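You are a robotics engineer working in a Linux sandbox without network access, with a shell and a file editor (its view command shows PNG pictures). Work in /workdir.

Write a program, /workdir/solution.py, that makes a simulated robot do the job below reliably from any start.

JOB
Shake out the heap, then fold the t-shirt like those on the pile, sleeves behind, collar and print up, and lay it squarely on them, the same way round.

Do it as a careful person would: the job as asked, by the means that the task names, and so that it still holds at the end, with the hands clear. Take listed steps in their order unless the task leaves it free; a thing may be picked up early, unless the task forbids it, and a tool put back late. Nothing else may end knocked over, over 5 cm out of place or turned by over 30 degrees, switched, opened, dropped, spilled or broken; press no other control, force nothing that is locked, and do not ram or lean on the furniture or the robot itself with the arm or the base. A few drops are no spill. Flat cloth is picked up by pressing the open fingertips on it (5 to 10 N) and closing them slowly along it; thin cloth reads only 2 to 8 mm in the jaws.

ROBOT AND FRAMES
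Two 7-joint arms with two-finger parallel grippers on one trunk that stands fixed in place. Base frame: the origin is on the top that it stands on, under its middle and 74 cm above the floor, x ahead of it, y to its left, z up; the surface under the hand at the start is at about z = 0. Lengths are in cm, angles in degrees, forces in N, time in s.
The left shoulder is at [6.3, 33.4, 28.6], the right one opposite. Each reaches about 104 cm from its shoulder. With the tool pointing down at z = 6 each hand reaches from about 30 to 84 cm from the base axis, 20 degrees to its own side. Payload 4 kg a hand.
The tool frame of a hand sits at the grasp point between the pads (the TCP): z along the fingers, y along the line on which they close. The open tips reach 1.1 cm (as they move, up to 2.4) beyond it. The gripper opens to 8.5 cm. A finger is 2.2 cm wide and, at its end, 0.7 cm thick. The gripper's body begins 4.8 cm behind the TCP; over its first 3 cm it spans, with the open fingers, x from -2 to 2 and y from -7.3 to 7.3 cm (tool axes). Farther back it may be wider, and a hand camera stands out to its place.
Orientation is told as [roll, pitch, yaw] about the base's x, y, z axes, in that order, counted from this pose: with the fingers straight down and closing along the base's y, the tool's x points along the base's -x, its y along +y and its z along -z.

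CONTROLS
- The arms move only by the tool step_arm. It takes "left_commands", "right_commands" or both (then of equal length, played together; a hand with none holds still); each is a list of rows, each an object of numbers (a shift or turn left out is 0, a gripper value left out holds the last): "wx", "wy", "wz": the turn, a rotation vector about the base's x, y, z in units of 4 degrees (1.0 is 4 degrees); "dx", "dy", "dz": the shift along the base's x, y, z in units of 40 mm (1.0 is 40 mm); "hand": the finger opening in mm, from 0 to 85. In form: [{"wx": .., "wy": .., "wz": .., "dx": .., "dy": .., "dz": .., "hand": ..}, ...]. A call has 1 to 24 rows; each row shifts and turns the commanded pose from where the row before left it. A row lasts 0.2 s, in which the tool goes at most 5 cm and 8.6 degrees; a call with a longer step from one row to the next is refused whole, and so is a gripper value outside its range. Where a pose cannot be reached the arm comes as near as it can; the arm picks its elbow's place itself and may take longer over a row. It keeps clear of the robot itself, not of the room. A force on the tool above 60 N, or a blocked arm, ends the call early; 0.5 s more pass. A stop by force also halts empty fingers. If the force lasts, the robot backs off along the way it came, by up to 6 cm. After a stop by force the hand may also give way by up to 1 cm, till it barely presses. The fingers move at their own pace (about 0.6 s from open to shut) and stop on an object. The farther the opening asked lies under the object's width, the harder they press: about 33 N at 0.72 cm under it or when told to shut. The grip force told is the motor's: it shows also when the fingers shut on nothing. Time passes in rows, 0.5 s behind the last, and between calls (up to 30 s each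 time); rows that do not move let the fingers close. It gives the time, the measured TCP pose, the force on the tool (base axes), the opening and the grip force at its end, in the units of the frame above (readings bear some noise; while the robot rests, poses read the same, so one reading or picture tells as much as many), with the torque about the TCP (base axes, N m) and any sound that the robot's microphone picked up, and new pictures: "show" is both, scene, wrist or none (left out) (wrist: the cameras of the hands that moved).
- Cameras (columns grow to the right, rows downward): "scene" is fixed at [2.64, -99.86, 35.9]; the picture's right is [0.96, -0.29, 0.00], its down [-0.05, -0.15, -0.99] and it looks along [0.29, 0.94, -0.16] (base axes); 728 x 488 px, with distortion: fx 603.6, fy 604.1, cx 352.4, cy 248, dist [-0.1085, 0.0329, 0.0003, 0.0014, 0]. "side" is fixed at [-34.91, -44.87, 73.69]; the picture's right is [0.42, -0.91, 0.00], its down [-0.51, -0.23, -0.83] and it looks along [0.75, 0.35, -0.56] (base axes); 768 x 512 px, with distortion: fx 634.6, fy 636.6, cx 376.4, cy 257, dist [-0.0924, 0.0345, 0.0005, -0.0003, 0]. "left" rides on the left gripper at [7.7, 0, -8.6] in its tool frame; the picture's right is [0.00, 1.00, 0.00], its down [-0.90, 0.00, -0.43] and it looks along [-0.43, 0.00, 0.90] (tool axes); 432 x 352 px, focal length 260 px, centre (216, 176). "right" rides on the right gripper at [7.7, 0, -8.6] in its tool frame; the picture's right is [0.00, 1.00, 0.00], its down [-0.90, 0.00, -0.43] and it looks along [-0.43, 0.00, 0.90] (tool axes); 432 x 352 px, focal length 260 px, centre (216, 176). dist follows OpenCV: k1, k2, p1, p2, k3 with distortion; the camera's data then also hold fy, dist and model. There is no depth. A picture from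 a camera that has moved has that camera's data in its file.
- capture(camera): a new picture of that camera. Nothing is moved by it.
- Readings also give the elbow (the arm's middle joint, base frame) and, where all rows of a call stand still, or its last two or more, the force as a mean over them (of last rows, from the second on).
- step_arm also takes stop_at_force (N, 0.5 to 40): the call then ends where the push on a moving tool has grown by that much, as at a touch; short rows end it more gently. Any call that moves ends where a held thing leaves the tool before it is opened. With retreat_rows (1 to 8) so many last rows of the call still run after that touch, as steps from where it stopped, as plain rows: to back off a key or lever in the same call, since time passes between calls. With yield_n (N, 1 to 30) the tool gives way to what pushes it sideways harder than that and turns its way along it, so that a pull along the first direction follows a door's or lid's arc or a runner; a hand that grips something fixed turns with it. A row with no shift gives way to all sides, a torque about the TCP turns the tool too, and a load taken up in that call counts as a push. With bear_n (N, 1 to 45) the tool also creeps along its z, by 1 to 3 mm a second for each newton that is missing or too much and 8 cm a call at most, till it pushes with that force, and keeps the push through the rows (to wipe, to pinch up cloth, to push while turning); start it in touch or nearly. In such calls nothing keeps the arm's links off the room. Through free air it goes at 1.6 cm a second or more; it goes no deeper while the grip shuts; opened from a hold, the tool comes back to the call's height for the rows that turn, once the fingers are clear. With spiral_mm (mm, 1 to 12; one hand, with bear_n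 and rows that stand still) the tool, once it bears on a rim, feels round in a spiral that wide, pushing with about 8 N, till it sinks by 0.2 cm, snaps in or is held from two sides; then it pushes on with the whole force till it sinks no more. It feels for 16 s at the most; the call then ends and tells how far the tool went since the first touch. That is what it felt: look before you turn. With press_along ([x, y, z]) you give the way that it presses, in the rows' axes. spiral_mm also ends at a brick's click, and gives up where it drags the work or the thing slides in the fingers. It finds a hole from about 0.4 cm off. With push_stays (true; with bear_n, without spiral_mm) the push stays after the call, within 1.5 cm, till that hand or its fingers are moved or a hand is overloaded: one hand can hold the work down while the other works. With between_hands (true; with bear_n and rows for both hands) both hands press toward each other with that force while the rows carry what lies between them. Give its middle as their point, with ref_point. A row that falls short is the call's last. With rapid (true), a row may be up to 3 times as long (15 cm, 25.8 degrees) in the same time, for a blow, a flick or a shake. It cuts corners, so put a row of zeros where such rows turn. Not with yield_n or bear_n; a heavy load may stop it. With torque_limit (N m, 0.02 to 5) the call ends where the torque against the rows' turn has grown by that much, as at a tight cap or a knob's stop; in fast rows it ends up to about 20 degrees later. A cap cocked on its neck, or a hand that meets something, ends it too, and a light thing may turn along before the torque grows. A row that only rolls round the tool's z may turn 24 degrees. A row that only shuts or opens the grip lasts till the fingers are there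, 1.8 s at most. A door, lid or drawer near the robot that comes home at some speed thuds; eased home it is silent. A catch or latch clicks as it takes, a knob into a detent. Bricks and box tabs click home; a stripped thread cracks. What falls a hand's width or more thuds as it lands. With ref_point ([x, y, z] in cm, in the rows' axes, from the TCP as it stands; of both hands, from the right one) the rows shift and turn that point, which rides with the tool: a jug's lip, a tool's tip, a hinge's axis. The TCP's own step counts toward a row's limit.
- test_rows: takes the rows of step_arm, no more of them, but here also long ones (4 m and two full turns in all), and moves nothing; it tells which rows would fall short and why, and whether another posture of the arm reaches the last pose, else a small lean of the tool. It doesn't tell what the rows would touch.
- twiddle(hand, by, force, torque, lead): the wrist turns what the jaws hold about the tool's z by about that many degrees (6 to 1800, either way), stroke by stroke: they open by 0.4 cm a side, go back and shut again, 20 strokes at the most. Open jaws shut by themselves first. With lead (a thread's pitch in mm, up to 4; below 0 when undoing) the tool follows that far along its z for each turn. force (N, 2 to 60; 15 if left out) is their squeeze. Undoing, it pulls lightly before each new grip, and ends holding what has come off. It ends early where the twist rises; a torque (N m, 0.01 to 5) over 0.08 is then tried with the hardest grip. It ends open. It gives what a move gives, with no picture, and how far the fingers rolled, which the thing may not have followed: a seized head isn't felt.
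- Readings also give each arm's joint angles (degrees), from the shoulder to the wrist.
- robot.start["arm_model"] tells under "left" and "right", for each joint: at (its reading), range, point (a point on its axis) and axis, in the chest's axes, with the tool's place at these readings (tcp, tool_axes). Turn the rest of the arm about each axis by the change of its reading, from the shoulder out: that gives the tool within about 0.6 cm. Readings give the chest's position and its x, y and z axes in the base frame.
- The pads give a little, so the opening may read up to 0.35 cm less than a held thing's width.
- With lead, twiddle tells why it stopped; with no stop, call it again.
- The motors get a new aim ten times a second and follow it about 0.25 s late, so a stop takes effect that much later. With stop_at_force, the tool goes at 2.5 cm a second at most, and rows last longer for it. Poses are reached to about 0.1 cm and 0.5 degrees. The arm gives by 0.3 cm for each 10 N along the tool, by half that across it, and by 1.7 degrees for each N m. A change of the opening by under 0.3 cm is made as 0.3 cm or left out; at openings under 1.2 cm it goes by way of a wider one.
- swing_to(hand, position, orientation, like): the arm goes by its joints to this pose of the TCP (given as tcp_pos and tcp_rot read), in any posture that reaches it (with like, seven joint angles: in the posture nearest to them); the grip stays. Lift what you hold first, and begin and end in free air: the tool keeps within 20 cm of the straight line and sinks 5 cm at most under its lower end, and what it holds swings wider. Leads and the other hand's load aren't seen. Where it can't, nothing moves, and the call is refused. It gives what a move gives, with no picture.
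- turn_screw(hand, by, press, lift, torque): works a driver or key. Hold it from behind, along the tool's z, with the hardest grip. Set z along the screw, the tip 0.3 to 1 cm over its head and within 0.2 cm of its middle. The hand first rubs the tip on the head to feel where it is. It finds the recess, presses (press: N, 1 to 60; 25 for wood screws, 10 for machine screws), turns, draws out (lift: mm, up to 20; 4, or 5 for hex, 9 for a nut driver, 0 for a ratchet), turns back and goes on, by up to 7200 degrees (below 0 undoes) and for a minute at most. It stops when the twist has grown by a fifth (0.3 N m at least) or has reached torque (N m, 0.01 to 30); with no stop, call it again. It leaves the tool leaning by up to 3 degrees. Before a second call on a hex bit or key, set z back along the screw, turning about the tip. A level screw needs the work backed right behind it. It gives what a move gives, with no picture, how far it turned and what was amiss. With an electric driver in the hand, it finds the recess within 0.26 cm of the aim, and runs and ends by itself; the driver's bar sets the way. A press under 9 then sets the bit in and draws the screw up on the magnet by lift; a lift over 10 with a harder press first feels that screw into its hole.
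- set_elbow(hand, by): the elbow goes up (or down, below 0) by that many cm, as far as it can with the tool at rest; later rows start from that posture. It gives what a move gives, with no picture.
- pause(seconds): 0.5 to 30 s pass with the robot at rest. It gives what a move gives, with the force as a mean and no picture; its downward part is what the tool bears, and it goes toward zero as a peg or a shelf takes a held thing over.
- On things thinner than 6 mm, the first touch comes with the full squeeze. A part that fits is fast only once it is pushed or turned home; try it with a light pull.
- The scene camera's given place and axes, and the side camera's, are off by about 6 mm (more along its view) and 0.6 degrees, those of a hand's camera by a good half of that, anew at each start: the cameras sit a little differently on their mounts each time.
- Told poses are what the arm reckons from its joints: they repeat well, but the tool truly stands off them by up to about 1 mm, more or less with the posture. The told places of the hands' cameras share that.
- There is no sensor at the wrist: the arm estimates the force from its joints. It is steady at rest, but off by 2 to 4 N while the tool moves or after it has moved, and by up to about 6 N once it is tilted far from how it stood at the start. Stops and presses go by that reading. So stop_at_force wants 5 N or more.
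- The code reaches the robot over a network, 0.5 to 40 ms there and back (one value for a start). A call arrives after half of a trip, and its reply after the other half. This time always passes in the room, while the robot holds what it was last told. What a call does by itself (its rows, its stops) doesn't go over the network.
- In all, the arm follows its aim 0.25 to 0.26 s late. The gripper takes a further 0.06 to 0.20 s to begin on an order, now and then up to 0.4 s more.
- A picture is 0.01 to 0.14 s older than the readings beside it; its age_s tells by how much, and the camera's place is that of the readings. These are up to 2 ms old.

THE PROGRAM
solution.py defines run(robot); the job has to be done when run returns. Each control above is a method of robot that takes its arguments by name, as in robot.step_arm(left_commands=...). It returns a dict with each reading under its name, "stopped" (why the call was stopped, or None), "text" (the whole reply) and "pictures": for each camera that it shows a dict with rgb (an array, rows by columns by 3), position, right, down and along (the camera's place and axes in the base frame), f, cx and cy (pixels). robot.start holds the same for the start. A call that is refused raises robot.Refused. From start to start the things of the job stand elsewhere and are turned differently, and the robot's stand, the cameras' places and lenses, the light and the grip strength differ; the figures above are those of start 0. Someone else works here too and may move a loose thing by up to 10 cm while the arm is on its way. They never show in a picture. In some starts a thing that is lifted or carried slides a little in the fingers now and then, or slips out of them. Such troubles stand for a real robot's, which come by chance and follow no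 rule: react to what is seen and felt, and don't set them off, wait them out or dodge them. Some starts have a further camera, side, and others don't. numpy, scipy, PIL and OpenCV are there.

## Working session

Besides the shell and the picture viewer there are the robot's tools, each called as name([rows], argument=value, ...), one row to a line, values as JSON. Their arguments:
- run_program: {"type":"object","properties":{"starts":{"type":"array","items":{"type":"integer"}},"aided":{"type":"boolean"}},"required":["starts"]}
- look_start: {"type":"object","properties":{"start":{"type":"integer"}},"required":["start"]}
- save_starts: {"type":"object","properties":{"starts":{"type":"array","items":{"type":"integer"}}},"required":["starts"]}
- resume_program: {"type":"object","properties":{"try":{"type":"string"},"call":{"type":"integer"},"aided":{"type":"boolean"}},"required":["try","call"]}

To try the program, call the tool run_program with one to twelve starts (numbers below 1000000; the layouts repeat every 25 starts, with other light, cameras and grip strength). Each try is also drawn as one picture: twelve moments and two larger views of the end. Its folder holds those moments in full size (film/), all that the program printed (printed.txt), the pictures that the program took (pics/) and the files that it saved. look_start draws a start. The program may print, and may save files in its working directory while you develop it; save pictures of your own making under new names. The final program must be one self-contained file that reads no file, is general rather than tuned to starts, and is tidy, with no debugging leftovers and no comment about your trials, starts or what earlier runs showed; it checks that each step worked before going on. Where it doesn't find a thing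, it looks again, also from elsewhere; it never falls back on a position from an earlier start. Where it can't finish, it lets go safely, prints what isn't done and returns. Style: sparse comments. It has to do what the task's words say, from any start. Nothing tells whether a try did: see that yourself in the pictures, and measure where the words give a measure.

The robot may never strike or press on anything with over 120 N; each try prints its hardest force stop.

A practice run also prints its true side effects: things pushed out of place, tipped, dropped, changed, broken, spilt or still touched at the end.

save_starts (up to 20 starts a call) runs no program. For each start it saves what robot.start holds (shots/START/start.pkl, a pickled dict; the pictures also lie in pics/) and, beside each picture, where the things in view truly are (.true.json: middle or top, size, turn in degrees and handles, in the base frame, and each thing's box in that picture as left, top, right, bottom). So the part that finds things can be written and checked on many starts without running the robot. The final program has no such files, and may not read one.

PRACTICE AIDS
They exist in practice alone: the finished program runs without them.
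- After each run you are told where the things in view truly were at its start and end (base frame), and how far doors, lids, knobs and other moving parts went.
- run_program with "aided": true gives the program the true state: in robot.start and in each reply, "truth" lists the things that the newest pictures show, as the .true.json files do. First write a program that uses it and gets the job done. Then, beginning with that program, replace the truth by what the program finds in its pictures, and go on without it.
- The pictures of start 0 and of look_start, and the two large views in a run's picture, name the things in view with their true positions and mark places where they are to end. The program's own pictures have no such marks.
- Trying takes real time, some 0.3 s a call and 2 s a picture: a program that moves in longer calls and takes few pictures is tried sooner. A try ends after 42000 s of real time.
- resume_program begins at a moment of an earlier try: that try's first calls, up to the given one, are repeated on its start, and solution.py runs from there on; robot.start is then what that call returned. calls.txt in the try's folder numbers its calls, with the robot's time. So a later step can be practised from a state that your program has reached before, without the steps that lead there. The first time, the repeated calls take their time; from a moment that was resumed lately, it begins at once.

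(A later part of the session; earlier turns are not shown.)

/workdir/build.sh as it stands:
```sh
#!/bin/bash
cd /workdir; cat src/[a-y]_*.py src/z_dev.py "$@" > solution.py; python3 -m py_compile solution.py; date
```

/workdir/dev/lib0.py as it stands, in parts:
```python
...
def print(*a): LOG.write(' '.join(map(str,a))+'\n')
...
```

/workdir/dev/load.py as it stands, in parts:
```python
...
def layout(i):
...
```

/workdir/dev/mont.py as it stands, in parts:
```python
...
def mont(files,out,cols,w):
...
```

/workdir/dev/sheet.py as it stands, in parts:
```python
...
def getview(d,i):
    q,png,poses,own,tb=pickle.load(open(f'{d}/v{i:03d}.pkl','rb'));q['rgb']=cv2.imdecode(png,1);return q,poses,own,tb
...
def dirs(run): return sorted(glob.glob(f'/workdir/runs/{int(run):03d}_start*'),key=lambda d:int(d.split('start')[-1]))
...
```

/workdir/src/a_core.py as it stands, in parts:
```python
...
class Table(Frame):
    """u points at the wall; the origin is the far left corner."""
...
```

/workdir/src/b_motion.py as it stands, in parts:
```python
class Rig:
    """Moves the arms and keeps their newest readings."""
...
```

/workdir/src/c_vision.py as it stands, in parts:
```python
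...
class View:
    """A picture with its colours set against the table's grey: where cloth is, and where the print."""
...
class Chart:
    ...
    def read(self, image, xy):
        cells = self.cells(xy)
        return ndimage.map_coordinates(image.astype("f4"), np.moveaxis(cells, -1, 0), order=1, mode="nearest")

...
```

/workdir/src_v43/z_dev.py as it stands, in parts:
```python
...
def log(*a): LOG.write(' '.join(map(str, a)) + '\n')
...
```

```bash
cd /workdir && cat src/h_job.py
```

```text
# ---------------------------------------------------------------- the moves, as tracks

SLEEVE_GRIP = (14.0, 17.0)
SIDE_LINES = (-1.0, 0.35)  # narrower at the hem, where the flaps loosen while the shirt hangs
FOLD_GRIP, FOLD_DEPTH, FOLD_OPENING = 6.5, 1.4, 45
SUN_TO_COLLAR = 13.9
AIM = (-0.2, 0.3)  # makes up for how the cloth falls from the fingers
ALL_LAYERS = 0.5  # what the jaws read when they hold the flaps too
MOST_MOVES = 50


def line_of(p, q, frame):
    """The middle of two pinches, the bearing across them, that bearing turned to the frame's, and their distance."""
    angle = bearing(p - q) - 90
    return (p + q) / 2, angle, angle + wrap(frame.angle - angle), np.linalg.norm(p - q)


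def hem_tracks(p, q, inward, frame):
    """Lifts the shirt by its hem till it hangs free, and draws it down onto the frame; p ends on the frame's left."""
    middle, start, end, span = line_of(p, q, frame)
    peeled, top = middle + 8 * inward, frame.world((27.5, 0))
    down = [(frame.world((u, 0)), end, span + 1.5, z) for u, z in ((27.5, 47), (13.5, 34), (-1.5, 19), (-13.5, 7), (-18.5, 3))]
    return held_line((middle, start, span, PINCH_Z), (peeled, start, span + 1.5, 16),
                     ((peeled + top) / 2, (start + end) / 2, span + 1.5, 34), *down)


def drape(frame, angle, span, low):
    stations = ((-15, 37), (-8, 15), (3, 7), (17, 3.5)) if low else ((-15, 37), (0, 21), (17, 3.5))
    return [(frame.world((u, 0)), angle, span, z) for u, z in stations]


def tip_tracks(p, q, frame, widest, low=False):
    """Lifts the shirt by two tips, spreads it in the air and draws it down onto the frame."""
    middle, start, end, span = line_of(p, q, frame)
    top = frame.world((-15, 0))
    return held_line((middle, start, span, PINCH_Z), (middle, start, span, 14), ((middle + top) / 2, (start + end) / 2, span, 28),
                     (top, end, span, 37), *drape(frame, end, max(widest, span), low))


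def side_tracks(frame, side, half, grips):
    """Turns a side in; the grips (u, v) at the hem and the sleeve are given as for the left side."""
    return [arc(frame, -90 * side, (u, side * v), (u, side * (2 * line - v)), 0.8 * (v - line), 3.3, 25)
            for (u, v), line in zip(grips, np.add(half, SIDE_LINES))]


def collar_tracks(frame, grips, pile):
    """Turns the upper half over onto the lower, so that it is as long as the shirts on the pile."""
    line = HALF_LENGTH - pile.length - 0.6
    return [arc(frame, 180, (u, v), (2 * line - u, v), 15, 4.5, 20) for u, v in grips]


class Places:
    """Knows the frames in which a shirt can be spread, folded and taken away."""

    UNFIT = 1500

    def __init__(self, room, planner):
        self.room, self.planner, self.pile, self.half = room, planner, room.pile, room.pile.width / 2
        ground = along(mirrored([(-23, 0), (-23, 17), (3, 17), (5, 21), (12, 22), (19, 14), (23, 5), (23, 0)]), 4)
        frames = [Frame((x, y), a) for x in range(22, 56, 3) for y in range(-24, 25, 3) for a in range(75, 290, 15)]
        xy = np.array([f.world(ground) for f in frames])
        free = np.minimum(room.around(np.dstack([xy, np.zeros(xy.shape[:2])])), room.pile.distance(xy))
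        free = np.minimum(free, room.table.inside(xy) - 2).min(1)
        frames = [f for f, gap in zip(frames, free) if gap > 0]
        extra = 2 * np.maximum(3 - free[free > 0], 0) ** 2
        rough = extra + sum(planner.rough(np.array([f.carry(pair) for f in frames]))
                            for pair in np.array(self.folds(Frame((0, 0), 0)))[:, :, [0, -1]])
        self.frames, self.costs = [], []
        for _ in range(min(70, len(frames))):
            i = rough.argmin()
            self.frames.append(frames[i])
            self.costs.append(min(self.cost(frames[i]) + extra[i], self.UNFIT))
            rough += self.nearness(frames[i], frames) * (4 + self.costs[-1] / 25)
            rough[i] = np.inf
        self.costs, angles = np.array(self.costs), np.array([f.angle for f in self.frames])
        for angle in set(angles[self.costs < self.costs.min() + 500]):
            frame = self.frames[np.where(angles == angle, self.costs, np.inf).argmin()]
            grips = frame.world([(-1, -FOLD_GRIP), (-1, FOLD_GRIP)])
            plans = Transfer(room, grips, Frame(self.pile.world((-9, 0)), self.pile.angle), self.pile.top).plans((45, 75))
            self.costs[angles == angle] += min([cost for cost, _ in plans] + [400])
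        self.middle = np.mean([self.frames[i].centre for i in np.argsort(self.costs)[:8]], 0)

    def folds(self, frame, margin=0.0):
        return [*(side_tracks(frame, s, self.half, [(-20 - margin, 14.8 + margin), np.add(SLEEVE_GRIP, margin)]) for s in (1, -1)),
                collar_tracks(frame, [(18.3 + margin, s * (self.half - 2)) for s in (1, -1)], self.pile)]

    def total(self, moves):
        """The cost of some moves; infinite if there is no room for one of them."""
        total = 0
        for tracks in moves:
            total += self.planner.plan(tracks)[0] if total < np.inf else 0
        return total

    def cost(self, frame):
        """The cost of all the moves in a frame, allowing for a shirt that comes to lie a little off."""
        p, q = frame.world([(-12, 14.7), (-12, -14.7)])
        total = self.total(self.folds(frame) + [hem_tracks(p, q, frame.u, frame)])
        if total < np.inf:
            for tracks in self.folds(frame, 1.5) + self.folds(Frame(frame.world((-2, 0)), frame.angle))[:2]:
                total += min(self.planner.plan(tracks)[0], 400) / 2
        return total

    @staticmethod
    def nearness(frame, frames):
        """1 for the frames that are much like this one, else 0."""
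        return np.array([np.linalg.norm(f.centre - frame.centre) < 5 and abs(wrap(f.angle - frame.angle)) < 10 for f in frames], float)

    def suits(self, frame):
        """Whether a shirt can be folded where it lies; if not, frames like this one become dearer."""
        if abs(wrap(frame.angle)) > 62 and self.total(self.folds(frame)) < np.inf:
            return True
        self.costs += 150 * self.nearness(frame, self.frames)
        return False

    def best(self, options, most=np.inf):
        """The cheapest of options (cost, bearing, frame -> tracks) in any frame: the frame and the ways, or None."""
        order = sorted((cost + extra + (wrap(frame.angle - angle) / 14) ** 2, i, k) for k, (extra, angle, _) in enumerate(options)
                       for i, (frame, cost) in enumerate(zip(self.frames, self.costs)) if cost < most)
        least, found = np.inf, None
        for cost, i, k in order:
            if cost + 15 > least:
                break
            more, ways = self.planner.plan(options[k][2](self.frames[i]))
            if cost + more < least:
                least, found = cost + more, (self.frames[i], ways)
        return found


# ---------------------------------------------------------------- the job

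class Job:
    """Looks, tells how far the shirt has come, and makes the next move."""

    def __init__(self, robot):
        self.room = Room(robot.start, find_table(list(robot.start["pictures"].values())))
        self.rig = Rig(robot, self.room)
        self.eyes, self.planner = Eyes(self.rig), Planner(self.room)
        self.hands = Hands(self.rig, self.eyes)
        self.places = self.expected = self.frame = self.laid = self.bare = None
        self.folded, self.halved = frozenset(), False
        self.history, self.shaken = [], []

    def repeats(self, move):
        """How often this move was made since the last move of another kind."""
        return len(list(itertools.takewhile(move.__eq__, self.history[::-1])))

    def plan(self, tracks, **options):
        ways = self.planner.plan(tracks, **options)[1]
        if ways is None:
            raise Trouble("no room for the arms")
        return ways

    def expect(self, frame, points=mirrored(PATTERN)):
        self.expected = frame.world(np.array(points) * 1.05)

    def find_pile(self):
        known = self.room.pile

        def inspect(near):
            pile = (known is None or known.distance(near) < 8) and self.eyes.pile_at(near)
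            return pile if pile and (known is None or known.distance(pile.centre) < 3) else None

        pile = (known and inspect(known.centre)) or self.eyes.search(inspect)
        if pile is None:
            raise Trouble("the pile was not found")
        self.room.pile = pile
        if self.places is None or np.linalg.norm(pile.centre - self.places.pile.centre) > 2:
            self.places = Places(self.room, self.planner)

    def find_shirt(self):
        shape = self.expected is not None and self.eyes.shirt_at(self.expected, 1.5 if self.halved else 0.4)
        shape = shape or self.eyes.search(self.eyes.shirt_at, self.room.pile)
        if shape is None:
            raise Trouble("the shirt was not found")
        self.expected = shape.outline[::len(shape.outline) // 16]
        return shape

    def spread(self, shape):
        """The flat or partly folded shirt that the outline shows, or None."""
        half = self.room.pile.width / 2
        guesses = [(Frame(f.world((HALF_LENGTH, 0)), f.angle), frozenset()) for _, f, _ in shape.hems()[:2]]
        if self.frame:
            for folded in {self.folded, self.folded | {1}, self.folded | {-1}}:
                middle = self.frame.world((0, -3.8 * sum(folded)))
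                guesses += [(self.frame, folded), (Frame(self.frame.centre + shape.centre - middle, self.frame.angle), folded)]
        spreads = [s for s in (Spread(shape, *guess, half) for guess in guesses) if s.good]
        return min(spreads, key=lambda s: s.misfit, default=None)

    def step(self, failures):
        """Makes one move and tells whether the job is done. After many failures in a row it starts afresh."""
        if self.bare:
            return self.inspect()
        if self.places is None:
            self.find_pile()
        shape = self.find_shirt()
        box = self.halved_box(shape)
        if failures >= 4:
            self.frame, self.halved = None, False
            pairs = self.tip_pairs(shape)
            if failures % 2 or not self.shake_out(shape, *pairs[0]):
                self.draw(shape, pairs[0])
        elif box:
            self.stack(shape, box)
        else:
            self.fold(shape)
        return False

    def fold(self, shape):
        spread = self.spread(shape)
        self.halved = False
        self.frame, self.folded = (spread.frame, spread.folded) if spread else (None, frozenset())
        face_up = shape.chart.area(shape.sun) > 25
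        if spread is None:
            self.unfold(shape, face_up)
        elif not self.folded and (face_up or not self.places.suits(self.frame)):
            hem = Frame(self.frame.world((-HALF_LENGTH, 0)), self.frame.angle)
            self.lay_by_hem(shape, hem, 2 * HALF_WIDTH, face_up) or self.unfold(shape, face_up)
        elif len(self.folded) < 2:
            self.fold_side(shape, -1 if 1 in self.folded else 1)
        else:
            widest = max(self.frame.local(shape.outline), key=lambda uv: abs(uv[1]))
            if abs(widest[1]) > self.room.pile.width / 2 + 1.7 and self.repeats("tuck") < 3:
                self.tuck(shape, widest)
            else:
                self.fold_collar(shape)

    def unfold(self, shape, face_up):
        """Takes the hem if it shows, else two outer tips; draws the shirt into reach where need be."""
        if len(self.history) > 10 and set(self.history[-10:]) <= {"tips", "hem", "draw"} and shape.area < 1150:
            # A shirt that lies flattened from side to side comes right when it is lifted by the seam on top.
            self.history.append("lift")
            return self.drag([shape.chart.xy[shape.depth == shape.depth.max()][0]], 0)
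        if self.history[-1:] == ["hem"] and self.laid and shape.area > 1050:
            # Pleats that stay when the shirt hangs by its hem fall out when it hangs by its sleeves.
            u, v = Frame(shape.centre, self.laid.angle).local(shape.outline).T
            if self.shake_out(shape, *(shape.tip(np.argmax(np.where(u > 2, s * v, -99))) for s in (1, -1))):
                return
        hems = [h for h in shape.hems() if h[0] < 4.2 and self.repeats("hem") < 3]
        if hems and self.lay_by_hem(shape, *hems[0][1:], face_up):
            return
        pairs = self.tip_pairs(shape)
        if not any(self.shake_out(shape, *pair) for pair in pairs[:1 + 3 * max(self.repeats("draw") - 1, 0)]):
            self.draw(shape, pairs[0])

    def tip_pairs(self, shape):
        """Pairs of tips, the farthest apart first; those last that have led back to a shape like this one."""
        peaks, turn = shape.corners(30)
        doubt, rated = 0.03 * min(self.repeats("tips"), 4), []
        for i, j in itertools.combinations(peaks, 2):
            pair = shape.tip(i), shape.tip(j)
            span = np.linalg.norm(pair[0] - pair[1])
            stale = shape.area > 650 and any(abs(a - shape.area) < 60 and abs(s - span) < 7 for a, s in self.shaken[-3:])
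            rated.append((span * self.rig.random.normal(1, doubt) + 0.02 * (turn[i] + turn[j]) - 25 * stale, pair))
        if not rated:
            raise Trouble("the shirt shows no tips")
        return [pair for _, pair in sorted(rated, key=lambda r: -r[0])]

    def shake_out(self, shape, p, q):
        table = self.room.table
        p, q = sorted((p, q), key=lambda xy: table.local(xy)[1])
        if self.planner.plan([t[:2] for t in tip_tracks(p, q, table, 0)])[1] is None:
            return False
        rolled = self.repeats("tips") > 0 and shape.area < 650
        # A shirt that is wound round the line between its tips unwinds when it is drawn the right way over the table.
        back = 180 * (rolled and self.repeats("tips") % 2)
        found = self.places.best([(extra, bearing(a - b) - 90, lambda f, a=a, b=b: tip_tracks(
            *(a, b)[::-1 if back else 1], Frame(f.centre, f.angle + back), 44, rolled)) for extra, a, b in ((0, p, q), (150, q, p))])
        if found is None:
            return False
        frame, ways = Frame(found[0].centre, found[0].angle + back), found[1]
        self.history.append("tips")
        self.hands.approach(ways, shape)
        self.hands.pinch(ways)
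        self.expect(frame, mirrored([(-17, 18), (18, 24)]))
        self.hands.carry(ways, slice(1, 4))
        self.hands.stretch(44)
        self.hands.shake()
        held = {h: self.rig.now(h) for h in sorted(HANDS, key=lambda h: -frame.local(self.rig.now(h))[1])}
        span = np.linalg.norm(held["left"][:2] - held["right"][:2])
        down = self.planner.plan(held_line(*drape(frame, frame.angle, span, rolled)), hands=tuple(held), held=held)[1]
        self.hands.carry(down or {h: w[4:] for h, w in ways.items()}, slice(0, None))
        self.shaken.append((shape.area, np.linalg.norm(p - q)))
        self.hands.release(ways)
        return True

    def lay_by_hem(self, shape, hem, width, flip):
        corners = []
        for side in (1, -1):
            corner = hem.world((3, side * (width / 2 - 2)))
            corner = shape.inset(corner, side * hem.v, 1.5)
            corners.append(shape.inset(corner, -hem.u, 1.3 + 0.3 * self.repeats("hem")))
        p, q = corners[::-1] if flip else corners
        if self.planner.plan([t[:2] for t in hem_tracks(p, q, hem.u, hem)])[1] is None:
            return False
        found = self.places.best([(0, bearing(p - q) - 90, lambda f: hem_tracks(p, q, hem.u, f))], Places.UNFIT)
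        if found is None:
            return False
        frame, ways = found
        self.history.append("hem")
        self.laid = None
        self.hands.approach(ways, shape)
        self.hands.pinch(ways)
        self.expect(frame)
        self.hands.carry(ways, slice(1, 4))
        self.hands.carry(ways, slice(4, None))
        self.laid = frame
        self.hands.release(ways)
        return True

    def draw(self, shape, tips):
        """Draws the shirt toward the working place: by the tip that is harder to reach, else by any part that can be."""
        p, q = sorted(tips, key=lambda xy: -xy[1])
        middle = self.places.middle + self.rig.random.normal(0, 1.5 * min(self.repeats("draw"), 4), 2)
        reach, shift = 17 * unit(unit(p - q) + [0, 1]), middle - shape.centre
        self.history.append("draw")

        def rank(pull):
            hand, tip, target = pull
            cost = self.planner.plan([track(Frame(tip, bearing(reach)), 90, (0, 0, PINCH_Z), (0, 0, 14))], (hand,))[0]
            return np.linalg.norm(target - tip) < 6, unit(target - tip) @ unit(shape.centre - tip) > 0.5, -cost

        others = [shape.tip(i) for i in sorted(shape.corners(25)[0], key=lambda i: -shape.outline[i] @ shift)] + [shape.centre]
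        pulls = [pull[1:] for pull in sorted(zip(HANDS, (p, q), (middle + reach, middle - reach)), key=rank)]
        for grip, target in pulls + [(xy, xy + shift) for xy in others]:
            far = np.linalg.norm(target - grip)
            line = track(Frame(grip, bearing(target - grip)), 0, (0, 0, PINCH_Z), *[(s * far, 0, 7) for s in (0.1, 0.5, 0.9)], (far, 0, 3.5))
            ways = self.planner.plan([line], turns=(0, 30, -30, 60, -60, 90))[1]
            if ways:
                self.hands.approach(ways, shape)
                self.hands.pinch(ways)
                self.expected = np.vstack([self.expected + 0.3 * (target - grip), target])
                self.hands.carry(ways)
                self.hands.release(ways, 40)
                return
        raise Trouble("the shirt is out of reach")

    def turn_over(self, shape, tracks, step):
        ways = self.plan(tracks)
        self.hands.approach(ways, shape)
        self.hands.turn_over(ways, step)

    def fold_side(self, shape, side):
        frame, move = self.frame, f"side {side}"
        deeper = 0.3 * min(self.repeats(move), 2)
        corner = shape.inset(frame.world((-19, side * 13)), -frame.u, 1.9)
        corner = shape.inset(corner, side * frame.v, 1.2 + deeper)
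        sleeve = shape.inset(frame.world(np.multiply(SLEEVE_GRIP, (1, side))), frame.u, 1.6 + deeper)
        self.history.append(move)
        self.turn_over(shape, side_tracks(frame, side, self.room.pile.width / 2, frame.local([corner, sleeve]) * [1, side]), 3)

    def tuck(self, shape, tip):
        """Turns in a sleeve that sticks out of a folded side."""
        self.history.append("tuck")
        half, side, u, v = self.room.pile.width / 2, np.sign(tip[1]), tip[0], abs(tip[1]) - 1.2
        self.turn_over(shape, [arc(self.frame, -90 * side, (u, side * v), (u, side * min(2 * half - v - 3, half - 4)), 4, 4.0, 20)], 3)

    def fold_collar(self, shape):
        frame, half = self.frame, self.room.pile.width / 2
        corners = [shape.inset(frame.world((16, s * (half - 2))), s * frame.v, 2.0) for s in (1, -1)]
        corners = [shape.inset(c, frame.u, 1.7 + 0.3 * min(self.repeats("half"), 2)) for c in corners]
        self.history.append("half")
        self.halved = True
        self.turn_over(shape, collar_tracks(frame, frame.local(corners), self.room.pile), 3.5)
        self.expect(frame, mirrored([(-23, half + 1), (1, half + 1)]))

    def halved_box(self, shape):
        """The frame of the finished fold, with u toward the collar, or None if it is not like those on the pile."""
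        pile, chart = self.room.pile, shape.chart
        if not (self.halved and chart.area(shape.sun) > 25):
            return None
        box, (length, width) = box_of(chart.xy[shape.mask], self.frame.angle + 180)
        if max(abs(length - pile.length), abs(width - pile.width)) > 3.5 or shape.area < 0.8 * length * width:
            return None
        # The collar may lie flipped or askew; the sides and the print tell how the shirt will lie once it has hung.
        u = np.arange(-8.0, 6.0)
        sides = [[box.local(shape.inset(box.world((k, 8 * s)), s * box.v, 0))[1] for k in u] for s in (1, -1)]
        slope, v = np.polyfit(u, np.mean(sides, 0), 1)
        collar = box.local(chart.middle(shape.sun))[0] + SUN_TO_COLLAR
        return Frame(box.world(((collar - length / 2) / 2, v)), box.angle + np.degrees(slope))

    def stack(self, shape, box):
        """Carries the folded shirt by its fold onto the pile; failing that, to a place from which it can go on."""
        tries = self.repeats("stack")
        self.history.append("stack")
        self.find_pile()
        pile, places = self.room.pile, self.places
        bare = Survey(self.eyes, pile)
        grips = [shape.inset(box.world((-9, s * FOLD_GRIP)), -box.u, FOLD_DEPTH + 0.4 * min(tries, 2)) for s in (1, -1)]
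        skew = wrap(bearing(grips[0] - grips[1]) - 90 - box.angle)
        goals = [(Frame(pile.world(box.local(np.mean(grips, 0)) + AIM), pile.angle + skew), pile.top)]
        goals += [(Frame(places.frames[i].centre, places.frames[i].angle + 180), 0.0) for i in np.argsort(places.costs)[:5]]
        for goal, level in goals:
            for _, ways in Transfer(self.room, grips, goal, level).plans():
                try:
                    self.hands.approach(ways, shape, FOLD_OPENING)
                except NoWay:
                    continue
                if self.rig.can_follow(ways):
                    self.hands.pinch(ways, ALL_LAYERS if tries < 3 else 0.06)
                    self.hands.carry(ways, slice(1, Transfer.FREE.start), 3.5)
                    self.hands.check(ways)
                    self.bare, self.frame = bare if level else None, Frame(goal.centre, goal.angle + 180)
                    self.expect(goal, mirrored([(-3, 10), (21, 10)]))
                    self.hands.carry(ways, slice(Transfer.FREE.start, Transfer.FREE.stop + 1), 3.5)
                    self.rig.settle()
                    self.hands.carry(ways, slice(Transfer.FREE.stop + 1, -1), 2.5)
                    return self.hands.release(ways, 35, {h: w[-1] for h, w in ways.items()})
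        raise Trouble("no way to the pile")

    def inspect(self):
        """Tells whether the shirt lies squarely on the pile; if it lies there badly, takes it off again."""
        spill, shift = Survey(self.eyes, self.bare.pile, self.bare).change(self.bare)
        if self.is_neat(spill, shift):
            return True
        self.expected = None
        if spill.max() < 14 and 0.8 < shift[2] < 9 and self.repeats("off") < 3:
            self.take_off(shift[:2].clip(-4, 4))
        self.bare, self.frame, self.halved = None, None, False
        self.find_pile()
        return False

    @staticmethod
    def is_neat(spill, shift):
        """The points of the collar, which stand higher than the rest, are allowed a little more."""
        spill = spill - [0.4, 0, 0, 0]
        return (spill.max() < 2.1 and (spill[:2] + spill[2:]).max() < 2.7
                and abs(shift[0] - 0.8) < 2.4 and abs(shift[1]) < 2.0 and shift[2] > 0.8)

    def take_off(self, shift):
        """Takes the shirt by a shoulder, from which its front and back hang together."""
        pile, inward = self.room.pile, 2.5 * self.repeats("off")
        self.history.append("off")
        self.drag([pile.world(shift + (6.5 - inward, s * (6.5 - inward))) for s in (1, -1)], pile.top + 0.6)

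    def drag(self, grips, level):
        """Lifts the shirt with one hand, by any of the grips, and draws it out over the working place."""
        middle, plans = self.places.middle, []
        for grip in grips:
            onward, via = unit(middle - grip + [3, 0]), self.room.passage(grip, middle)
            stations = [(grip, level + PINCH_Z), (grip, 22), ((grip + via) / 2, 36), (via, 38),
                        (middle - 6 * onward, 36), (middle + 4 * onward, 20), (middle + 16 * onward, 5)]
            line = track(Frame((0, 0), 0), self.room.pile.angle, *[(*xy, z) for xy, z in stations])
            plans.append(self.planner.plan([line], turns=(0, 30, -30, 60, -60, 90)))
        ways = min(plans, key=lambda p: p[0])[1]
        if ways is None:
            raise Trouble("no room for the arms")
        self.hands.approach(ways)
        self.hands.pinch(ways)
        self.expected = middle + np.outer((-20, 0, 18), onward)
        self.hands.carry(ways)
        self.hands.release(ways)


def run(robot):
    job, troubles = Job(robot), []
    for hand in HANDS:
        job.rig.raise_elbow(hand)
    for _ in range(MOST_MOVES):
        try:
            if job.step(len(troubles)):
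                return
            troubles = []
        except (Trouble, robot.Refused) as trouble:
            troubles.append(str(trouble))
            with contextlib.suppress(robot.Refused):
                job.hands.let_go()
            if len(troubles) > 9:
                break
    print("Not done: the shirt is not folded and on the pile.", *troubles[-1:])
```

```bash
cd /workdir && cat src/z_dev.py; cat dev/t15.py; cat dev/t12.py; cat dev/v3.py; cat dev/fake.py; cat dev/fakeall.sh
```

```text
# ---- development only
import os, sys, time, pickle, traceback
INRUN = 'runs' in os.getcwd()
LOG = open('log.txt', 'w', buffering=1) if INRUN else sys.stdout
START = int(os.getcwd().split('start')[-1].split('_')[0]) if INRUN and 'start' in os.getcwd() else 0
T0 = time.time()
np.set_printoptions(precision=1, suppress=True, linewidth=200)
def log(*a): LOG.write(' '.join(map(str, a)) + '\n')
class Spy:
    def __init__(s, robot): s.r = robot; s.start = robot.start; s.Refused = robot.Refused; s.n = 0; s.truth = {}; s.note(robot.start)
    def note(s, r):
        for t in r.get('truth') or []:
            if 'own_corners' in t: s.truth = t
    def __getattr__(s, name):
        def call(**kw):
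            r = getattr(s.r, name)(**kw); s.n += 1; s.note(r)
            who = [f.name for f in traceback.extract_stack()[:-1] if f.name not in ('play', 'follow', 'call', '<module>')][-3:]
            if 'left_tcp_pos' in r and name != 'capture':
                n = max([len(v) for v in kw.values() if isinstance(v, list)] + [0])
                hs = [h for h in HANDS if h + '_commands' in kw or kw.get('hand') == h]
                log(f"#{s.n} [{time.time()-T0:.0f}s t={r['t']:.1f}] {name}/{n} {'>'.join(who)} {r['stopped'] or ''} " + ' | '.join(
                    f"{h[0]} {np.round(r[h+'_tcp_pos'],1).tolist()} F{r[h+'_force']} w{r[h+'_width']}/{r[h+'_finger_force']} q{np.round(r[h+'_joint angles']).astype(int).tolist()}" for h in hs))
            else: log(f"#{s.n} {name} {kw.get('camera','')} {'>'.join(who)}")
            return r
        return call
def dump(name, obj): pickle.dump(obj, open(name + '.pkl', 'wb'))
_View_init = View.__init__
VIEWS = []
def _view_init(self, pic, room, poses, own=None):
    _View_init(self, pic, room, poses, own)
    self.id = len(VIEWS); VIEWS.append(1)
    if INRUN:
        q = {k: v for k, v in pic.items() if k != 'rgb'}
        dump(f'v{self.id:03d}', (q, cv2.imencode('.png', pic['rgb'])[1], poses, own, (room.table.centre, room.table.angle)))
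View.__init__ = _view_init
def _wrap(cls, name, after):
    f = getattr(cls, name)
    def g(self, *a, **k):
        r = f(self, *a, **k); after(self, r, *a); return r
    g.__name__ = name; setattr(cls, name, g)
LOOKS = []
def _looked(job, s):
    t = job.rig.robot.truth; n = len(LOOKS); LOOKS.append(1)
    log('LOOK', n, f'area {s.area:.0f} sun {s.chart.area(s.sun):.0f} at', s.centre, 'views', len(s.chart.views), 'hems', [round(float(h[0]), 1) for h in s.hems()[:2]], 'open', t.get('lies_open'), 'top', t.get('top_z'))
    if INRUN: dump(f'look_{n}', (s.chart.views[0].id, t, s.centre)); dump(f'shape_{n}', (s.outline, [v.id for v in s.chart.views], len(job.history)))
def _sp(job, s, *a):
    if s: log('SPREAD', sorted(s.folded), s.frame.centre, round(s.frame.angle), f'misfit {s.misfit:.2f} missing {s.missing:.1f} beyond {s.beyond:.1f} hem {s.hem.min():.1f}..{s.hem.max():.1f} sides', [np.percentile(v, [0, 50, 100]).round(1).tolist() for v in s.sides.values()])
def _ap(hands, r, ways, *a):
    log('MOVE', JOB[0].history[-1], {h[0]: (w[0, :4].round(1).tolist(), w[-1, :3].round(1).tolist()) for h, w in ways.items()})
    if INRUN: dump(f'move_{len(LOOKS)-1}', (JOB[0].history[-1], ways))
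JOB = []
_wrap(Job, 'find_shirt', _looked); _wrap(Job, 'spread', _sp); _wrap(Hands, 'approach', _ap)
_wrap(Job, '__init__', lambda j, r, *a: (JOB.append(j), log('TABLE', j.room.table.centre, j.room.table.angle)))
_wrap(Job, 'find_pile', lambda j, r: (log('PILE', j.room.pile.centre, np.array([j.room.pile.angle, j.room.pile.length, j.room.pile.width, j.room.pile.top])), INRUN and dump('pile', vars(j.room.pile))))
_wrap(Places, 'best', lambda p, r, *a: log('FRAME', r and (r[0].centre, r[0].angle, round(p.costs[p.frames.index(r[0])]))))
def _hb(j, r, s):
    if j.halved and s.sun.any():
        b, size = box_of(s.chart.xy[s.mask], j.frame.angle + 180); log('HALVED', bool(r), (b.centre, round(b.angle)), np.r_[size, 100 * s.area / size.prod()], b.local(s.chart.middle(s.sun)))
_wrap(Job, 'halved_box', _hb)
_wrap(Survey, 'change', lambda s, r, e: log('SURVEY over', np.subtract(s.reach, e.reach), 'shift', r[1], 'bare', np.array(e.reach), e.sun))
_wrap(Job, 'is_neat', lambda j, r, *a: (log('NEAT', r), after(j)))
_step = Job.step
def _logged_step(job, *a):
    try: return _step(job, *a)
    except (Trouble, job.rig.robot.Refused) as e:
        log('TROUBLE', e, '<', '<'.join(f.name for f in traceback.extract_tb(e.__traceback__)[:1:-1] if f.name != 'g')); raise
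Job.step = _logged_step
_run = run
def run(robot):
    robot = Spy(robot)
    try: _run(robot)
    except Exception: log('CRASH', traceback.format_exc()); raise
    log('HISTORY', JOB[0].history)
ENDS = []
def after(job):
    pile = job.room.pile; c = 'efghijkl'[len(ENDS)]; ENDS.append(1)
    for k, sl in enumerate([(0, 0), .55 * pile.v, .55 * pile.u]):
        try: v = job.eyes.look_at(at(pile.centre, 5), 45 - 5 * (k > 0), sl)
        except Trouble: continue
        log('END', v.id, job.rig.robot.truth)
        if INRUN: dump(f'look_{c}{k}', (v.id, job.rig.robot.truth, pile.centre))
exec(open('/workdir/dev/load.py').read())
d=sys.argv[1];n=int(d.split('start')[-1]);st,room,_=layout(n%25);ims=[]
for k in map(int,sys.argv[2].split(',')):
    q,png,poses,own,tb=pickle.load(open(f'/workdir/runs/{d}/v{k:03d}.pkl','rb'));q['rgb']=cv2.imdecode(png,1);room.table=Table(*tb)
    v=View(q,room,poses,own);im=q['rgb'][...,::-1].copy()
    for m,c in((v.layers[...,0]>.5,(0,255,0)),(v.layers[...,1]>.5,(0,0,255)),(np.isnan(v.layers[...,0]),(255,0,255))):
        cv2.drawContours(im,cv2.findContours(m.astype('u1'),cv2.RETR_LIST,cv2.CHAIN_APPROX_NONE)[0],-1,c,1)
    cv2.putText(im,str(k),(4,20),0,.7,(0,0,255),2);ims.append(cv2.resize(im,(432,352)));print(k,np.array(q['position']),np.array(q['along']))
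while len(ims)%3: ims.append(ims[0]*0)
cv2.imwrite('/workdir/dev/a.png',np.vstack([np.hstack(ims[i:i+3]) for i in range(0,len(ims),3)]))
exec(open('/workdir/dev/sheet.py').read().split("if __name__")[0])
New=View.print_in;g=dict(globals());exec(open('/workdir/src_v41/c_vision.py').read(),g);Old=g['View'].print_in
res=[]
for d in dirs(41):
    n=int(d.split('start')[-1]);st,room,_=layout(n%25)
    for f in sorted(glob.glob(d+'/v*.pkl')):
        i=int(f[-7:-4]);q,poses,own,tb=getview(d,i);room.table=Table(*tb);out=[]
        def both(lg,t): out.extend([Old(lg,t),New(lg,t)]);return out[1]
        View.print_in=staticmethod(both);View(q,room,poses,own)
        k=(out[0]^out[1]).sum()
        if k>60:
            im=q['rgb'][...,::-1].copy();im[out[0]^out[1]]=(255,0,255);cv2.putText(im,f'{n}:{i}',(2,20),0,.7,(0,0,255),2);res.append((k,cv2.resize(im,(260,212))))
print(len(res));res.sort(key=lambda r:-r[0]);mont([r[1] for r in res[:30]],'/workdir/dev/a.png',6,260)
MOST_MOVES=22
_neat = Job.is_neat
Job.is_neat = lambda j, *a: _neat(j, *a) and 'off' in j.history
_wrap(Rig, 'can_follow', lambda r, ok, w: log('CAN', ok))
# dry run without the simulator: python3 dev/fake.py START [v]
import sys,pickle,json,glob,numpy as np
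N=int(sys.argv[1]);src=open('/workdir/solution.py').read().replace("if INRUN and 'start' in os.getcwd() else 0",f"if 0 else {N}").replace("def dump(name, obj): pickle","def dump(name, obj): return\ndef dump2(name, obj): pickle")
exec(compile(src,'solution.py','exec'))
if len(sys.argv)<3:
    _log=log
    def log(*a):
        if not str(a[0]).startswith('#'): _log(*a)
def disc(c,r): return np.array(c)+r*heading(np.arange(0,360,15)).T
class Fake:
    class Refused(Exception): pass
    def __init__(s):
        s.start=pickle.load(open(f'/workdir/shots/{N%25}/start.pkl','rb'));s.s=dict(s.start);s.s['stopped']=None;s.n=0
        T=[t for f in glob.glob(f'/workdir/shots/{N%25}/pics/*.true.json') for t in json.load(open(f))['things'] if 'own_corners' in t][0]
        c=np.array(T['own_corners'])[2:,:2];s.F=Frame(c.mean(0),bearing(c[0]-c[1])+90);s.poly=[(0,12.3),(6,7),(9.5,0),(8,-9),(0,-12.3),(-6,-6),(-8,2),(-5,9)]
        f=f'/workdir/runs/010_start{N%25}/layout.pkl';s.pile=Pile(*pickle.load(open(f,'rb'))[2]) if os.path.exists(f) else Pile((-20,-15),-45,21,18,4);s.folded=set();s.seam=False;s.stacked=False
    def step_arm(s,**kw):
        for h in HANDS:
            rows=kw.get(h+'_commands',[]);assert len(rows)<=24
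            for r in rows:
                d=np.array([r.get(k,0) for k in('dx','dy','dz')])*4;w=np.array([r.get(k,0) for k in('wx','wy','wz')])*4
                assert kw.get('rapid') or (np.linalg.norm(d)<=5 and np.linalg.norm(w)<=8.6),(d,w)
                s.s[h+'_tcp_pos']=list(s.s[h+'_tcp_pos']+d);s.s[h+'_tcp_rot']=list((Rotation.from_rotvec(w,degrees=True)*Rotation.from_euler('xyz',s.s[h+'_tcp_rot'],degrees=True)).as_euler('xyz',degrees=True))
                if 'hand' in r: s.s[h+'_width']=max(r['hand']/10,.6);s.s[h+'_finger_force']=30*(r['hand']==0)
        return dict(s.s)
    def pause(s,**k): return dict(s.s)
    set_elbow=swing_to=pause
    def test_rows(s,**k): return {}
    def capture(s,camera):
        if camera not in HANDS: return {'pictures':s.start['pictures']}
        R=Rotation.from_euler('xyz',s.s[camera+'_tcp_rot'],degrees=True).as_matrix()@DOWN_POSE
        p=dict(position=s.s[camera+'_tcp_pos']+R@CAMERA_AT,right=R@CAMERA_AXES[0],down=R@CAMERA_AXES[1],along=R@CAMERA_AXES[2],f=260,cx=216,cy=176)
        im=np.full((352,432,3),140,'u1');y,x=np.mgrid[:352,:432];d=((x-216)/260)[...,None]*p['right']+((y-176)/260)[...,None]*p['down']+p['along']
        def fill(F,o,z,col):
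            uv=F.local(p['position']+d*((z-p['position'][2])/np.minimum(d[...,2:],-1e-3)));m=np.zeros((800,800),'u1');cv2.fillPoly(m,[(np.array(o)*10+400).astype('i4')],1)
            im[cv2.remap(m,(uv[...,0]*10+400).astype('f4'),(uv[...,1]*10+400).astype('f4'),0)>0]=col
        if not s.stacked: fill(s.F,s.poly,.4,(60,140,140))
        if getattr(s,'sun',0) and not s.stacked: fill(s.F,disc((7,0),3.5),.4,(230,190,50))
        if s.seam: fill(s.F,mirrored([(-11.2,15.5),(-10.9,15.5)]),.4,(40,100,100))
        z=7 if s.stacked else 4;fill(s.pile,mirrored([(-10.5,8.8),(10.5,8.8)]),z,(60,140,140));fill(s.pile,disc((-4,0),3),z,(230,190,50));p['rgb']=im
        return {'pictures':{camera:p}}
Rig.safe_rows=lambda r,h,w:len(w[h])-1
FK=Fake();LAST=[0]
_wrap(Job,'expect',lambda j,r,f,*a:LAST.__setitem__(0,f))
def _rel(hands,r,ways,*a):
    j=JOB[0];m=j.history[-1];s=FK;s.seam=False
    if m=='draw':
        w=list(ways.values())[0];P=s.F.world(s.poly);d=np.linalg.norm(P-w[0,:2],axis=1);P=P+np.clip(1.1-d/25,.15,1)[:,None]*(w[-1,:2]-w[0,:2]);s.F=Frame(P.mean(0),0);s.poly=cv2.convexHull(s.F.local(P).astype('f4'))[:,0]
    if m=='tips': s.F=LAST[0];s.poly=mirrored([(-13,16),(11,16),(17,23.5)]);s.seam=True
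    if m=='hem': s.F=LAST[0];s.folded=set()
    if m.startswith('side'): s.folded.add(int(m[5:]))
    if m=='hem' or m.startswith('side'): s.poly=np.vstack([(np.array([(-21.7,9.2),(20,9.2),NECK,(19.8,0)] if k in s.folded else PATTERN[:3]+[(10,20),(14.5,18)]+PATTERN[4:])*[1,k])[::k] for k in(1,-1)])
    if m=='half': s.F=Frame(s.F.world((-1,0)),s.F.angle+180);s.poly=mirrored([(-.5,9.2),(20,9.2),NECK,(19.8,0)]);s.sun=True
    if m=='stack': s.stacked=True
    if m=='off': s.stacked=False;s.sun=0;s.F=Frame(j.places.middle,20);s.poly=[(0,12.3),(6,7),(9.5,0),(8,-9),(0,-12.3),(-6,-6),(-8,2),(-5,9)]
_wrap(Hands,'release',_rel);MOST_MOVES=22;after=lambda j:0
run(FK);print(N,f'{time.time()-T0:.0f}s')
cd /workdir; mkdir -p dev/fk; (seq ${1:-0} ${2:-24}) | OPENBLAS_NUM_THREADS=1 xargs -P2 -I{} sh -c 'python3 dev/fake.py {} > dev/fk/{}.txt 2>&1'
for i in $(seq ${1:-0} ${2:-24}); do echo "$i $(grep FRAME dev/fk/$i.txt | tail -1 | sed 's/FRAME (array//') $(grep HISTORY dev/fk/$i.txt | tr -d "',[]" | sed 's/HISTORY//;s/side /s/g') $(grep TROUBLE dev/fk/$i.txt | sort | uniq -c | cut -c6-90 | tr '\n' ' ') $(tail -1 dev/fk/$i.txt | cut -c1-80)"; done
```

```bash
cd /workdir && ./build.sh && python3 dev/t15.py 043_start712 4,5,6,34,35,60; cat dev/load.py; cat dev/sheet.py | head -30
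```

```text
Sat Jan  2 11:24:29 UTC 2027
4 [-20.2 -14.3  48.1] [ 0.3  0.  -0.9]
5 [-11.8 -21.3  42.1] [ 0.3 -0.  -0.9]
6 [-28.6  -7.3  42.1] [ 0.3  0.  -0.9]
34 [-18.7 -13.9  48.2] [ 0.2 -0.1 -1. ]
35 [-27.6 -20.2  48.2] [ 0.2 -0.1 -1. ]
60 [-16.9 -13.2  48.1] [ 0.2 -0.1 -1. ]
import pickle,time,sys,json,glob,os
for f in sorted(glob.glob('/workdir/src/[a-y]_*.py')): exec(compile(open(f).read(),f,'exec'))
sys.path.insert(0,'/workdir/dev');from mont import mont
np.set_printoptions(precision=1, suppress=True, linewidth=200)
TB=pickle.load(open('/workdir/dev/tables.pkl','rb'))
def layout(i):
    s=pickle.load(open(f'/workdir/shots/{i}/start.pkl','rb'));T=Table(*TB[i]);room=Room(s,T)
    pile=Pile((-22,-14),-45,21,17.6,4.);heap=None
    f=f'/workdir/runs/010_start{i}/layout.pkl'
    if os.path.exists(f): pile=Pile(*pickle.load(open(f,'rb'))[2])
    for f in glob.glob(f'/workdir/shots/{i}/pics/*.true.json'):
        for t in json.load(open(f))['things']:
            if 'folded' in t['name'] and t['centre'][2]>3: pile=Pile(t['centre'],t['yaw']+90,21,17.6,4.)
            if 'own_corners' in t: heap=t
    room.pile=pile
    return s,room,heap
# sheet.py RUN tags(comma) [half-size cm] [px per cm] [cols] [starts]: top views at the looks
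exec(open('/workdir/dev/load.py').read())
def getview(d,i):
    q,png,poses,own,tb=pickle.load(open(f'{d}/v{i:03d}.pkl','rb'));q['rgb']=cv2.imdecode(png,1);return q,poses,own,tb
def top(pic,c,r,s,z=0.4,ang=0):
    g=np.arange(r,-r,-1/s);P=Frame(c,ang).world(np.stack(np.meshgrid(g,g,indexing='ij'),-1))
    return np.nan_to_num(sample(pic,pic['rgb'].astype('f4'),np.dstack([P,np.full(P.shape[:2],z)])))[...,::-1].astype('u1').copy()
def dirs(run): return sorted(glob.glob(f'/workdir/runs/{int(run):03d}_start*'),key=lambda d:int(d.split('start')[-1]))
if __name__=='__main__':
    a=sys.argv;r=float(a[3]) if len(a)>3 else 30;s=float(a[4]) if len(a)>4 else 4;ims=[]
    for d in dirs(a[1]):
        if len(a)>6 and d.split('start')[-1] not in a[6].split(','): continue
        for tag in a[2].split(','):
            f=f'{d}/look_{tag}.pkl'
            if not os.path.exists(f): continue
            i,t,c=pickle.load(open(f,'rb'));im=top(getview(d,i)[0],c,r,s)
            im=np.clip(im*(200/max(np.percentile(im,97),1)),0,255).astype('u1')
            for k,p in enumerate(t.get('own_corners',[])+[t.get('neck',[0,0,0])]): cv2.circle(im,(int((r-p[1]+c[1])*s),int((r-p[0]+c[0])*s)),2,[(0,0,255),(255,0,255),(0,255,255)][k//2],-1)
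            cv2.putText(im,d.split('start')[-1]+':'+tag,(2,14),0,.5,(0,0,255),1);ims.append(im)
    mont(ims,'/workdir/dev/a.png',int(a[5]) if len(a)>5 else 6,ims[0].shape[1])
```

View /workdir/dev/a.png

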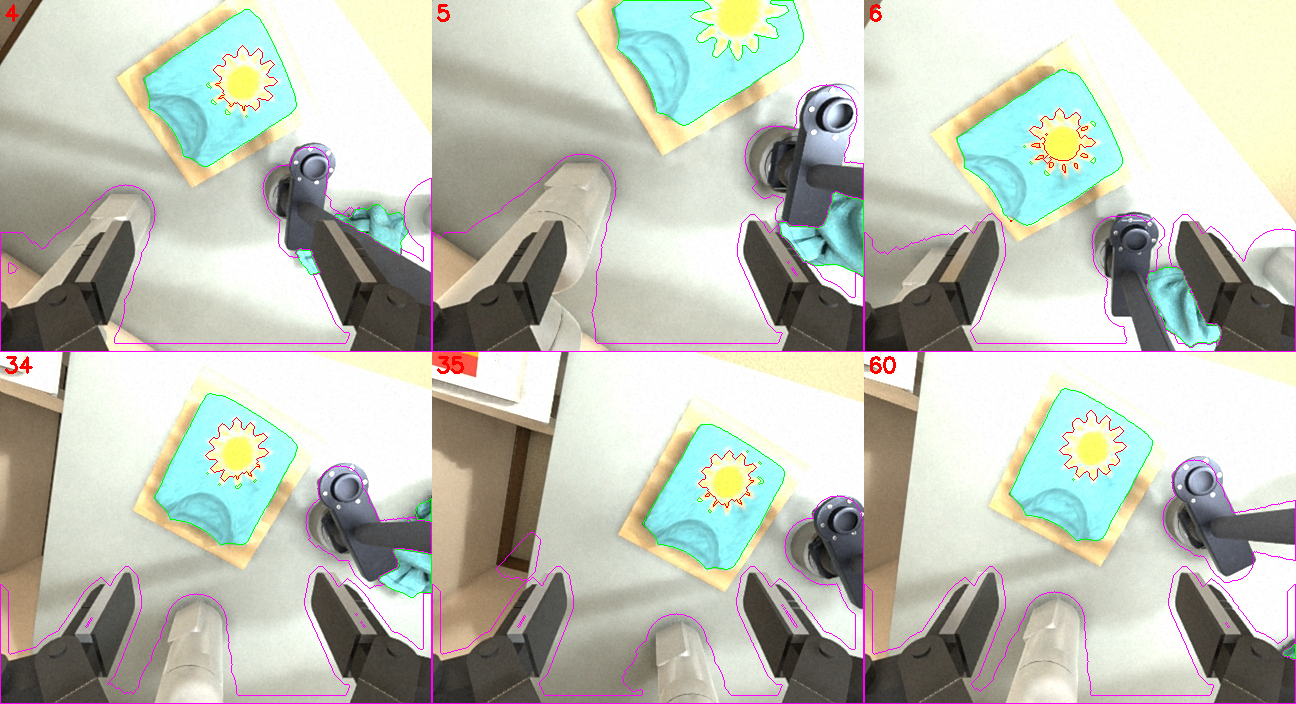

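```bash
cd /workdir && cat > dev/t12.py <<'E'
exec(open('/workdir/dev/sheet.py').read().split("if __name__")[0])
g=dict(globals());exec(open('/workdir/src_v43/c_vision.py').read(),g);Old=g['View']
res=[];N=0
for d in dirs(int(sys.argv[1])):
    n=int(d.split('start')[-1]);st,room,_=layout(n%25)
    for f in sorted(glob.glob(d+'/v*.pkl'))[:60]:
        i=int(f[-7:-4]);q,poses,own,tb=getview(d,i);room.table=Table(*tb);N+=1
        if not own: continue
        a,b=Old(q,room,poses,own).layers,View(q,room,poses,own).layers
        x=((a[...,1]>.5)^(b[...,1]>.5))|((a[...,0]>.5)^(b[...,0]>.5));k=x.sum()
        if k>60 and n!=712:
            im=q['rgb'][...,::-1].copy();im[x]=(255,0,255);cv2.putText(im,f'{n}:{i}',(2,20),0,.7,(0,0,255),2);res.append((k,cv2.resize(im,(260,212))))
print(N,len(res));res.sort(key=lambda r:-r[0]);mont([r[1] for r in res[:24]],'/workdir/dev/a.png',6,260)
E
time python3 dev/t12.py 43
```

```text
637 0Traceback (most recent call last):
  File "/workdir/dev/t12.py", line 13, in <module>
    print(N,len(res));res.sort(key=lambda r:-r[0]);mont([r[1] for r in res[:24]],'/workdir/dev/a.png',6,260)
                                                   ~~~~^^^^^^^^^^^^^^^^^^^^^^^^^^^^^^^^^^^^^^^^^^^^^^^^^^^^^
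  File "/workdir/dev/mont.py", line 10, in mont
    H=max(i.shape[0] for i in ims)
ValueError: max() iterable argument is empty

real	0m44.107s
user	0m43.824s
sys	0m0.348s
```

View /workdir/dev/a.png

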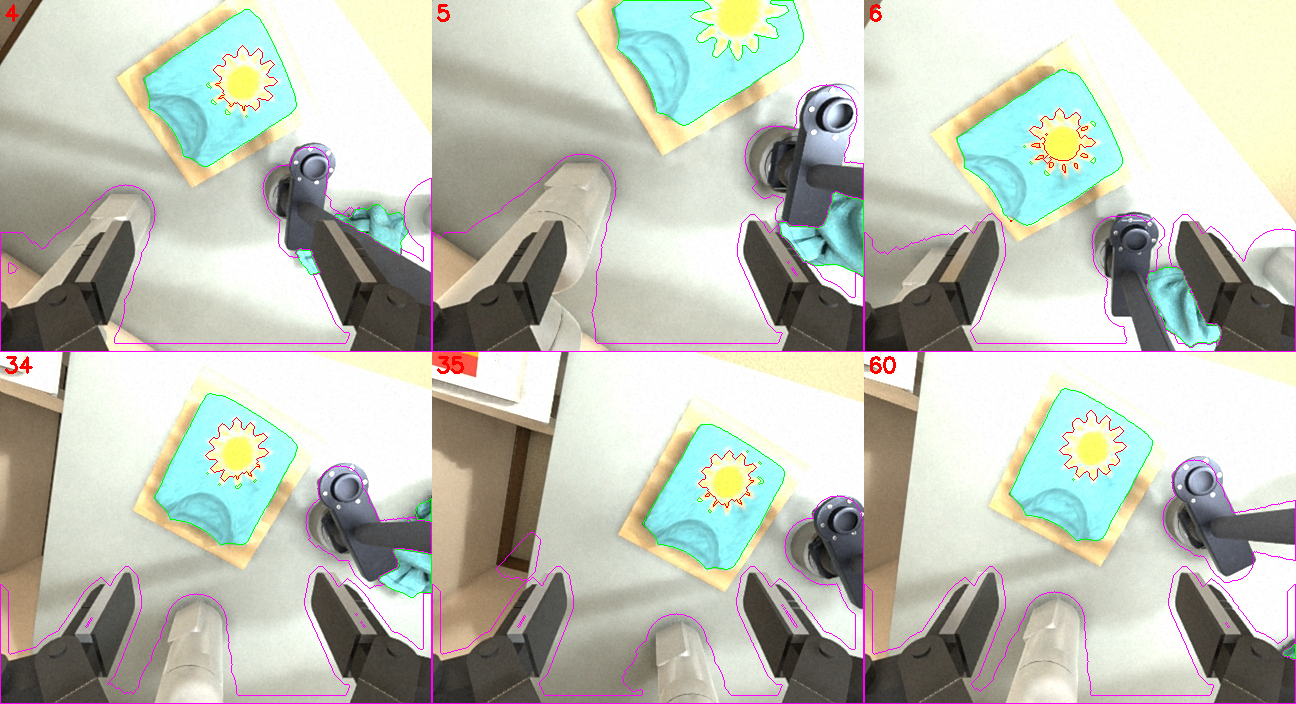

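```bash
cd /workdir && python3 - <<'E'
s=open('src/z_dev.py').read()
s=s.replace("log('HALVED', bool(r), (b.centre, round(b.angle)),","log('HALVED', r and (r.centre, round(r.angle, 1)), 'box', (b.centre, round(b.angle)),")
open('src/z_dev.py','w').write(s)
s=open('dev/fake.py').read()
s=s.replace("Rig.safe_rows=lambda r,h,w:len(w[h])-1","Rig.safe_rows=lambda r,h,w:len(w[h])-1;Rig.unwind=lambda r,h:0")
open('dev/fake.py','w').write(s)
E
cat dev/t16.py; ./build.sh; bash dev/fakeall.sh
```

```text
exec(open('/workdir/dev/load.py').read())
import re
nums=lambda s:np.array([float(x) for x in re.findall(r'-?\d+\.?\d*',s)])
for d in sorted(glob.glob('/workdir/runs/04[13-9]_start*')+glob.glob('/workdir/runs/05*_start*')):
    if len(sys.argv)>1 and os.path.basename(d)[:3]<sys.argv[1]: continue
    fresh=False;sv=None
    for l in open(d+'/log.txt'):
        if l.startswith('LOOK'): look=int(l.split()[1])
        if l.startswith('PILE'): p=nums(l);pile=Frame(p[:2],p[2])
        if l.startswith('HALVED True'): h=nums(l);box=Frame(h[:2],h[2])
        if l.startswith('MOVE stack'): m=eval(l[11:]);fresh=True
        if l.startswith('SURVEY') and fresh: fresh=False;sv=nums(l.replace('inf','99'))
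        if l.startswith('END') and sv is not None:
            o=pickle.load(open(f'{d}/shape_{look}.pkl','rb'))[0];g=np.array([m['l'][0][:2],m['r'][0][:2]]);G=Frame(g.mean(0),bearing(g[0]-g[1])-90)
            uv=G.local(o);band=uv[(uv[:,0]>0.5)&(uv[:,0]<4)];a,b=np.median(band[band[:,1]>0,1]),np.median(band[band[:,1]<0,1]);gl=box.local(g.mean(0))
            t=eval(l[l.index('{'):]);c=pile.local(t['corners']) if t else np.zeros((4,2));nk=pile.local(t['neck']) if t else np.zeros(2)
            print(os.path.basename(d)[:3],d[-3:],'pa %4d'%pile.angle,'edge w %.1f mid %+.1f'%(a-b,(a+b)/2),'skew %+3d'%wrap(G.angle-box.angle),'len %.1f gu %.1f'%(h[3],gl[0]),'| over',sv[:4],'sun',sv[4:6],'| true u %.1f %.1f v %.1f %.1f'%(*np.sort(c[:,0]).reshape(2,2).mean(1),*np.sort(c[:,1]).reshape(2,2).mean(1)),'neck',nk);sv=None
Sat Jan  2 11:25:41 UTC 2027
Still running in the background as job /tmp/bash_jobs.1000/af752461dd53 (pid 18705).
```

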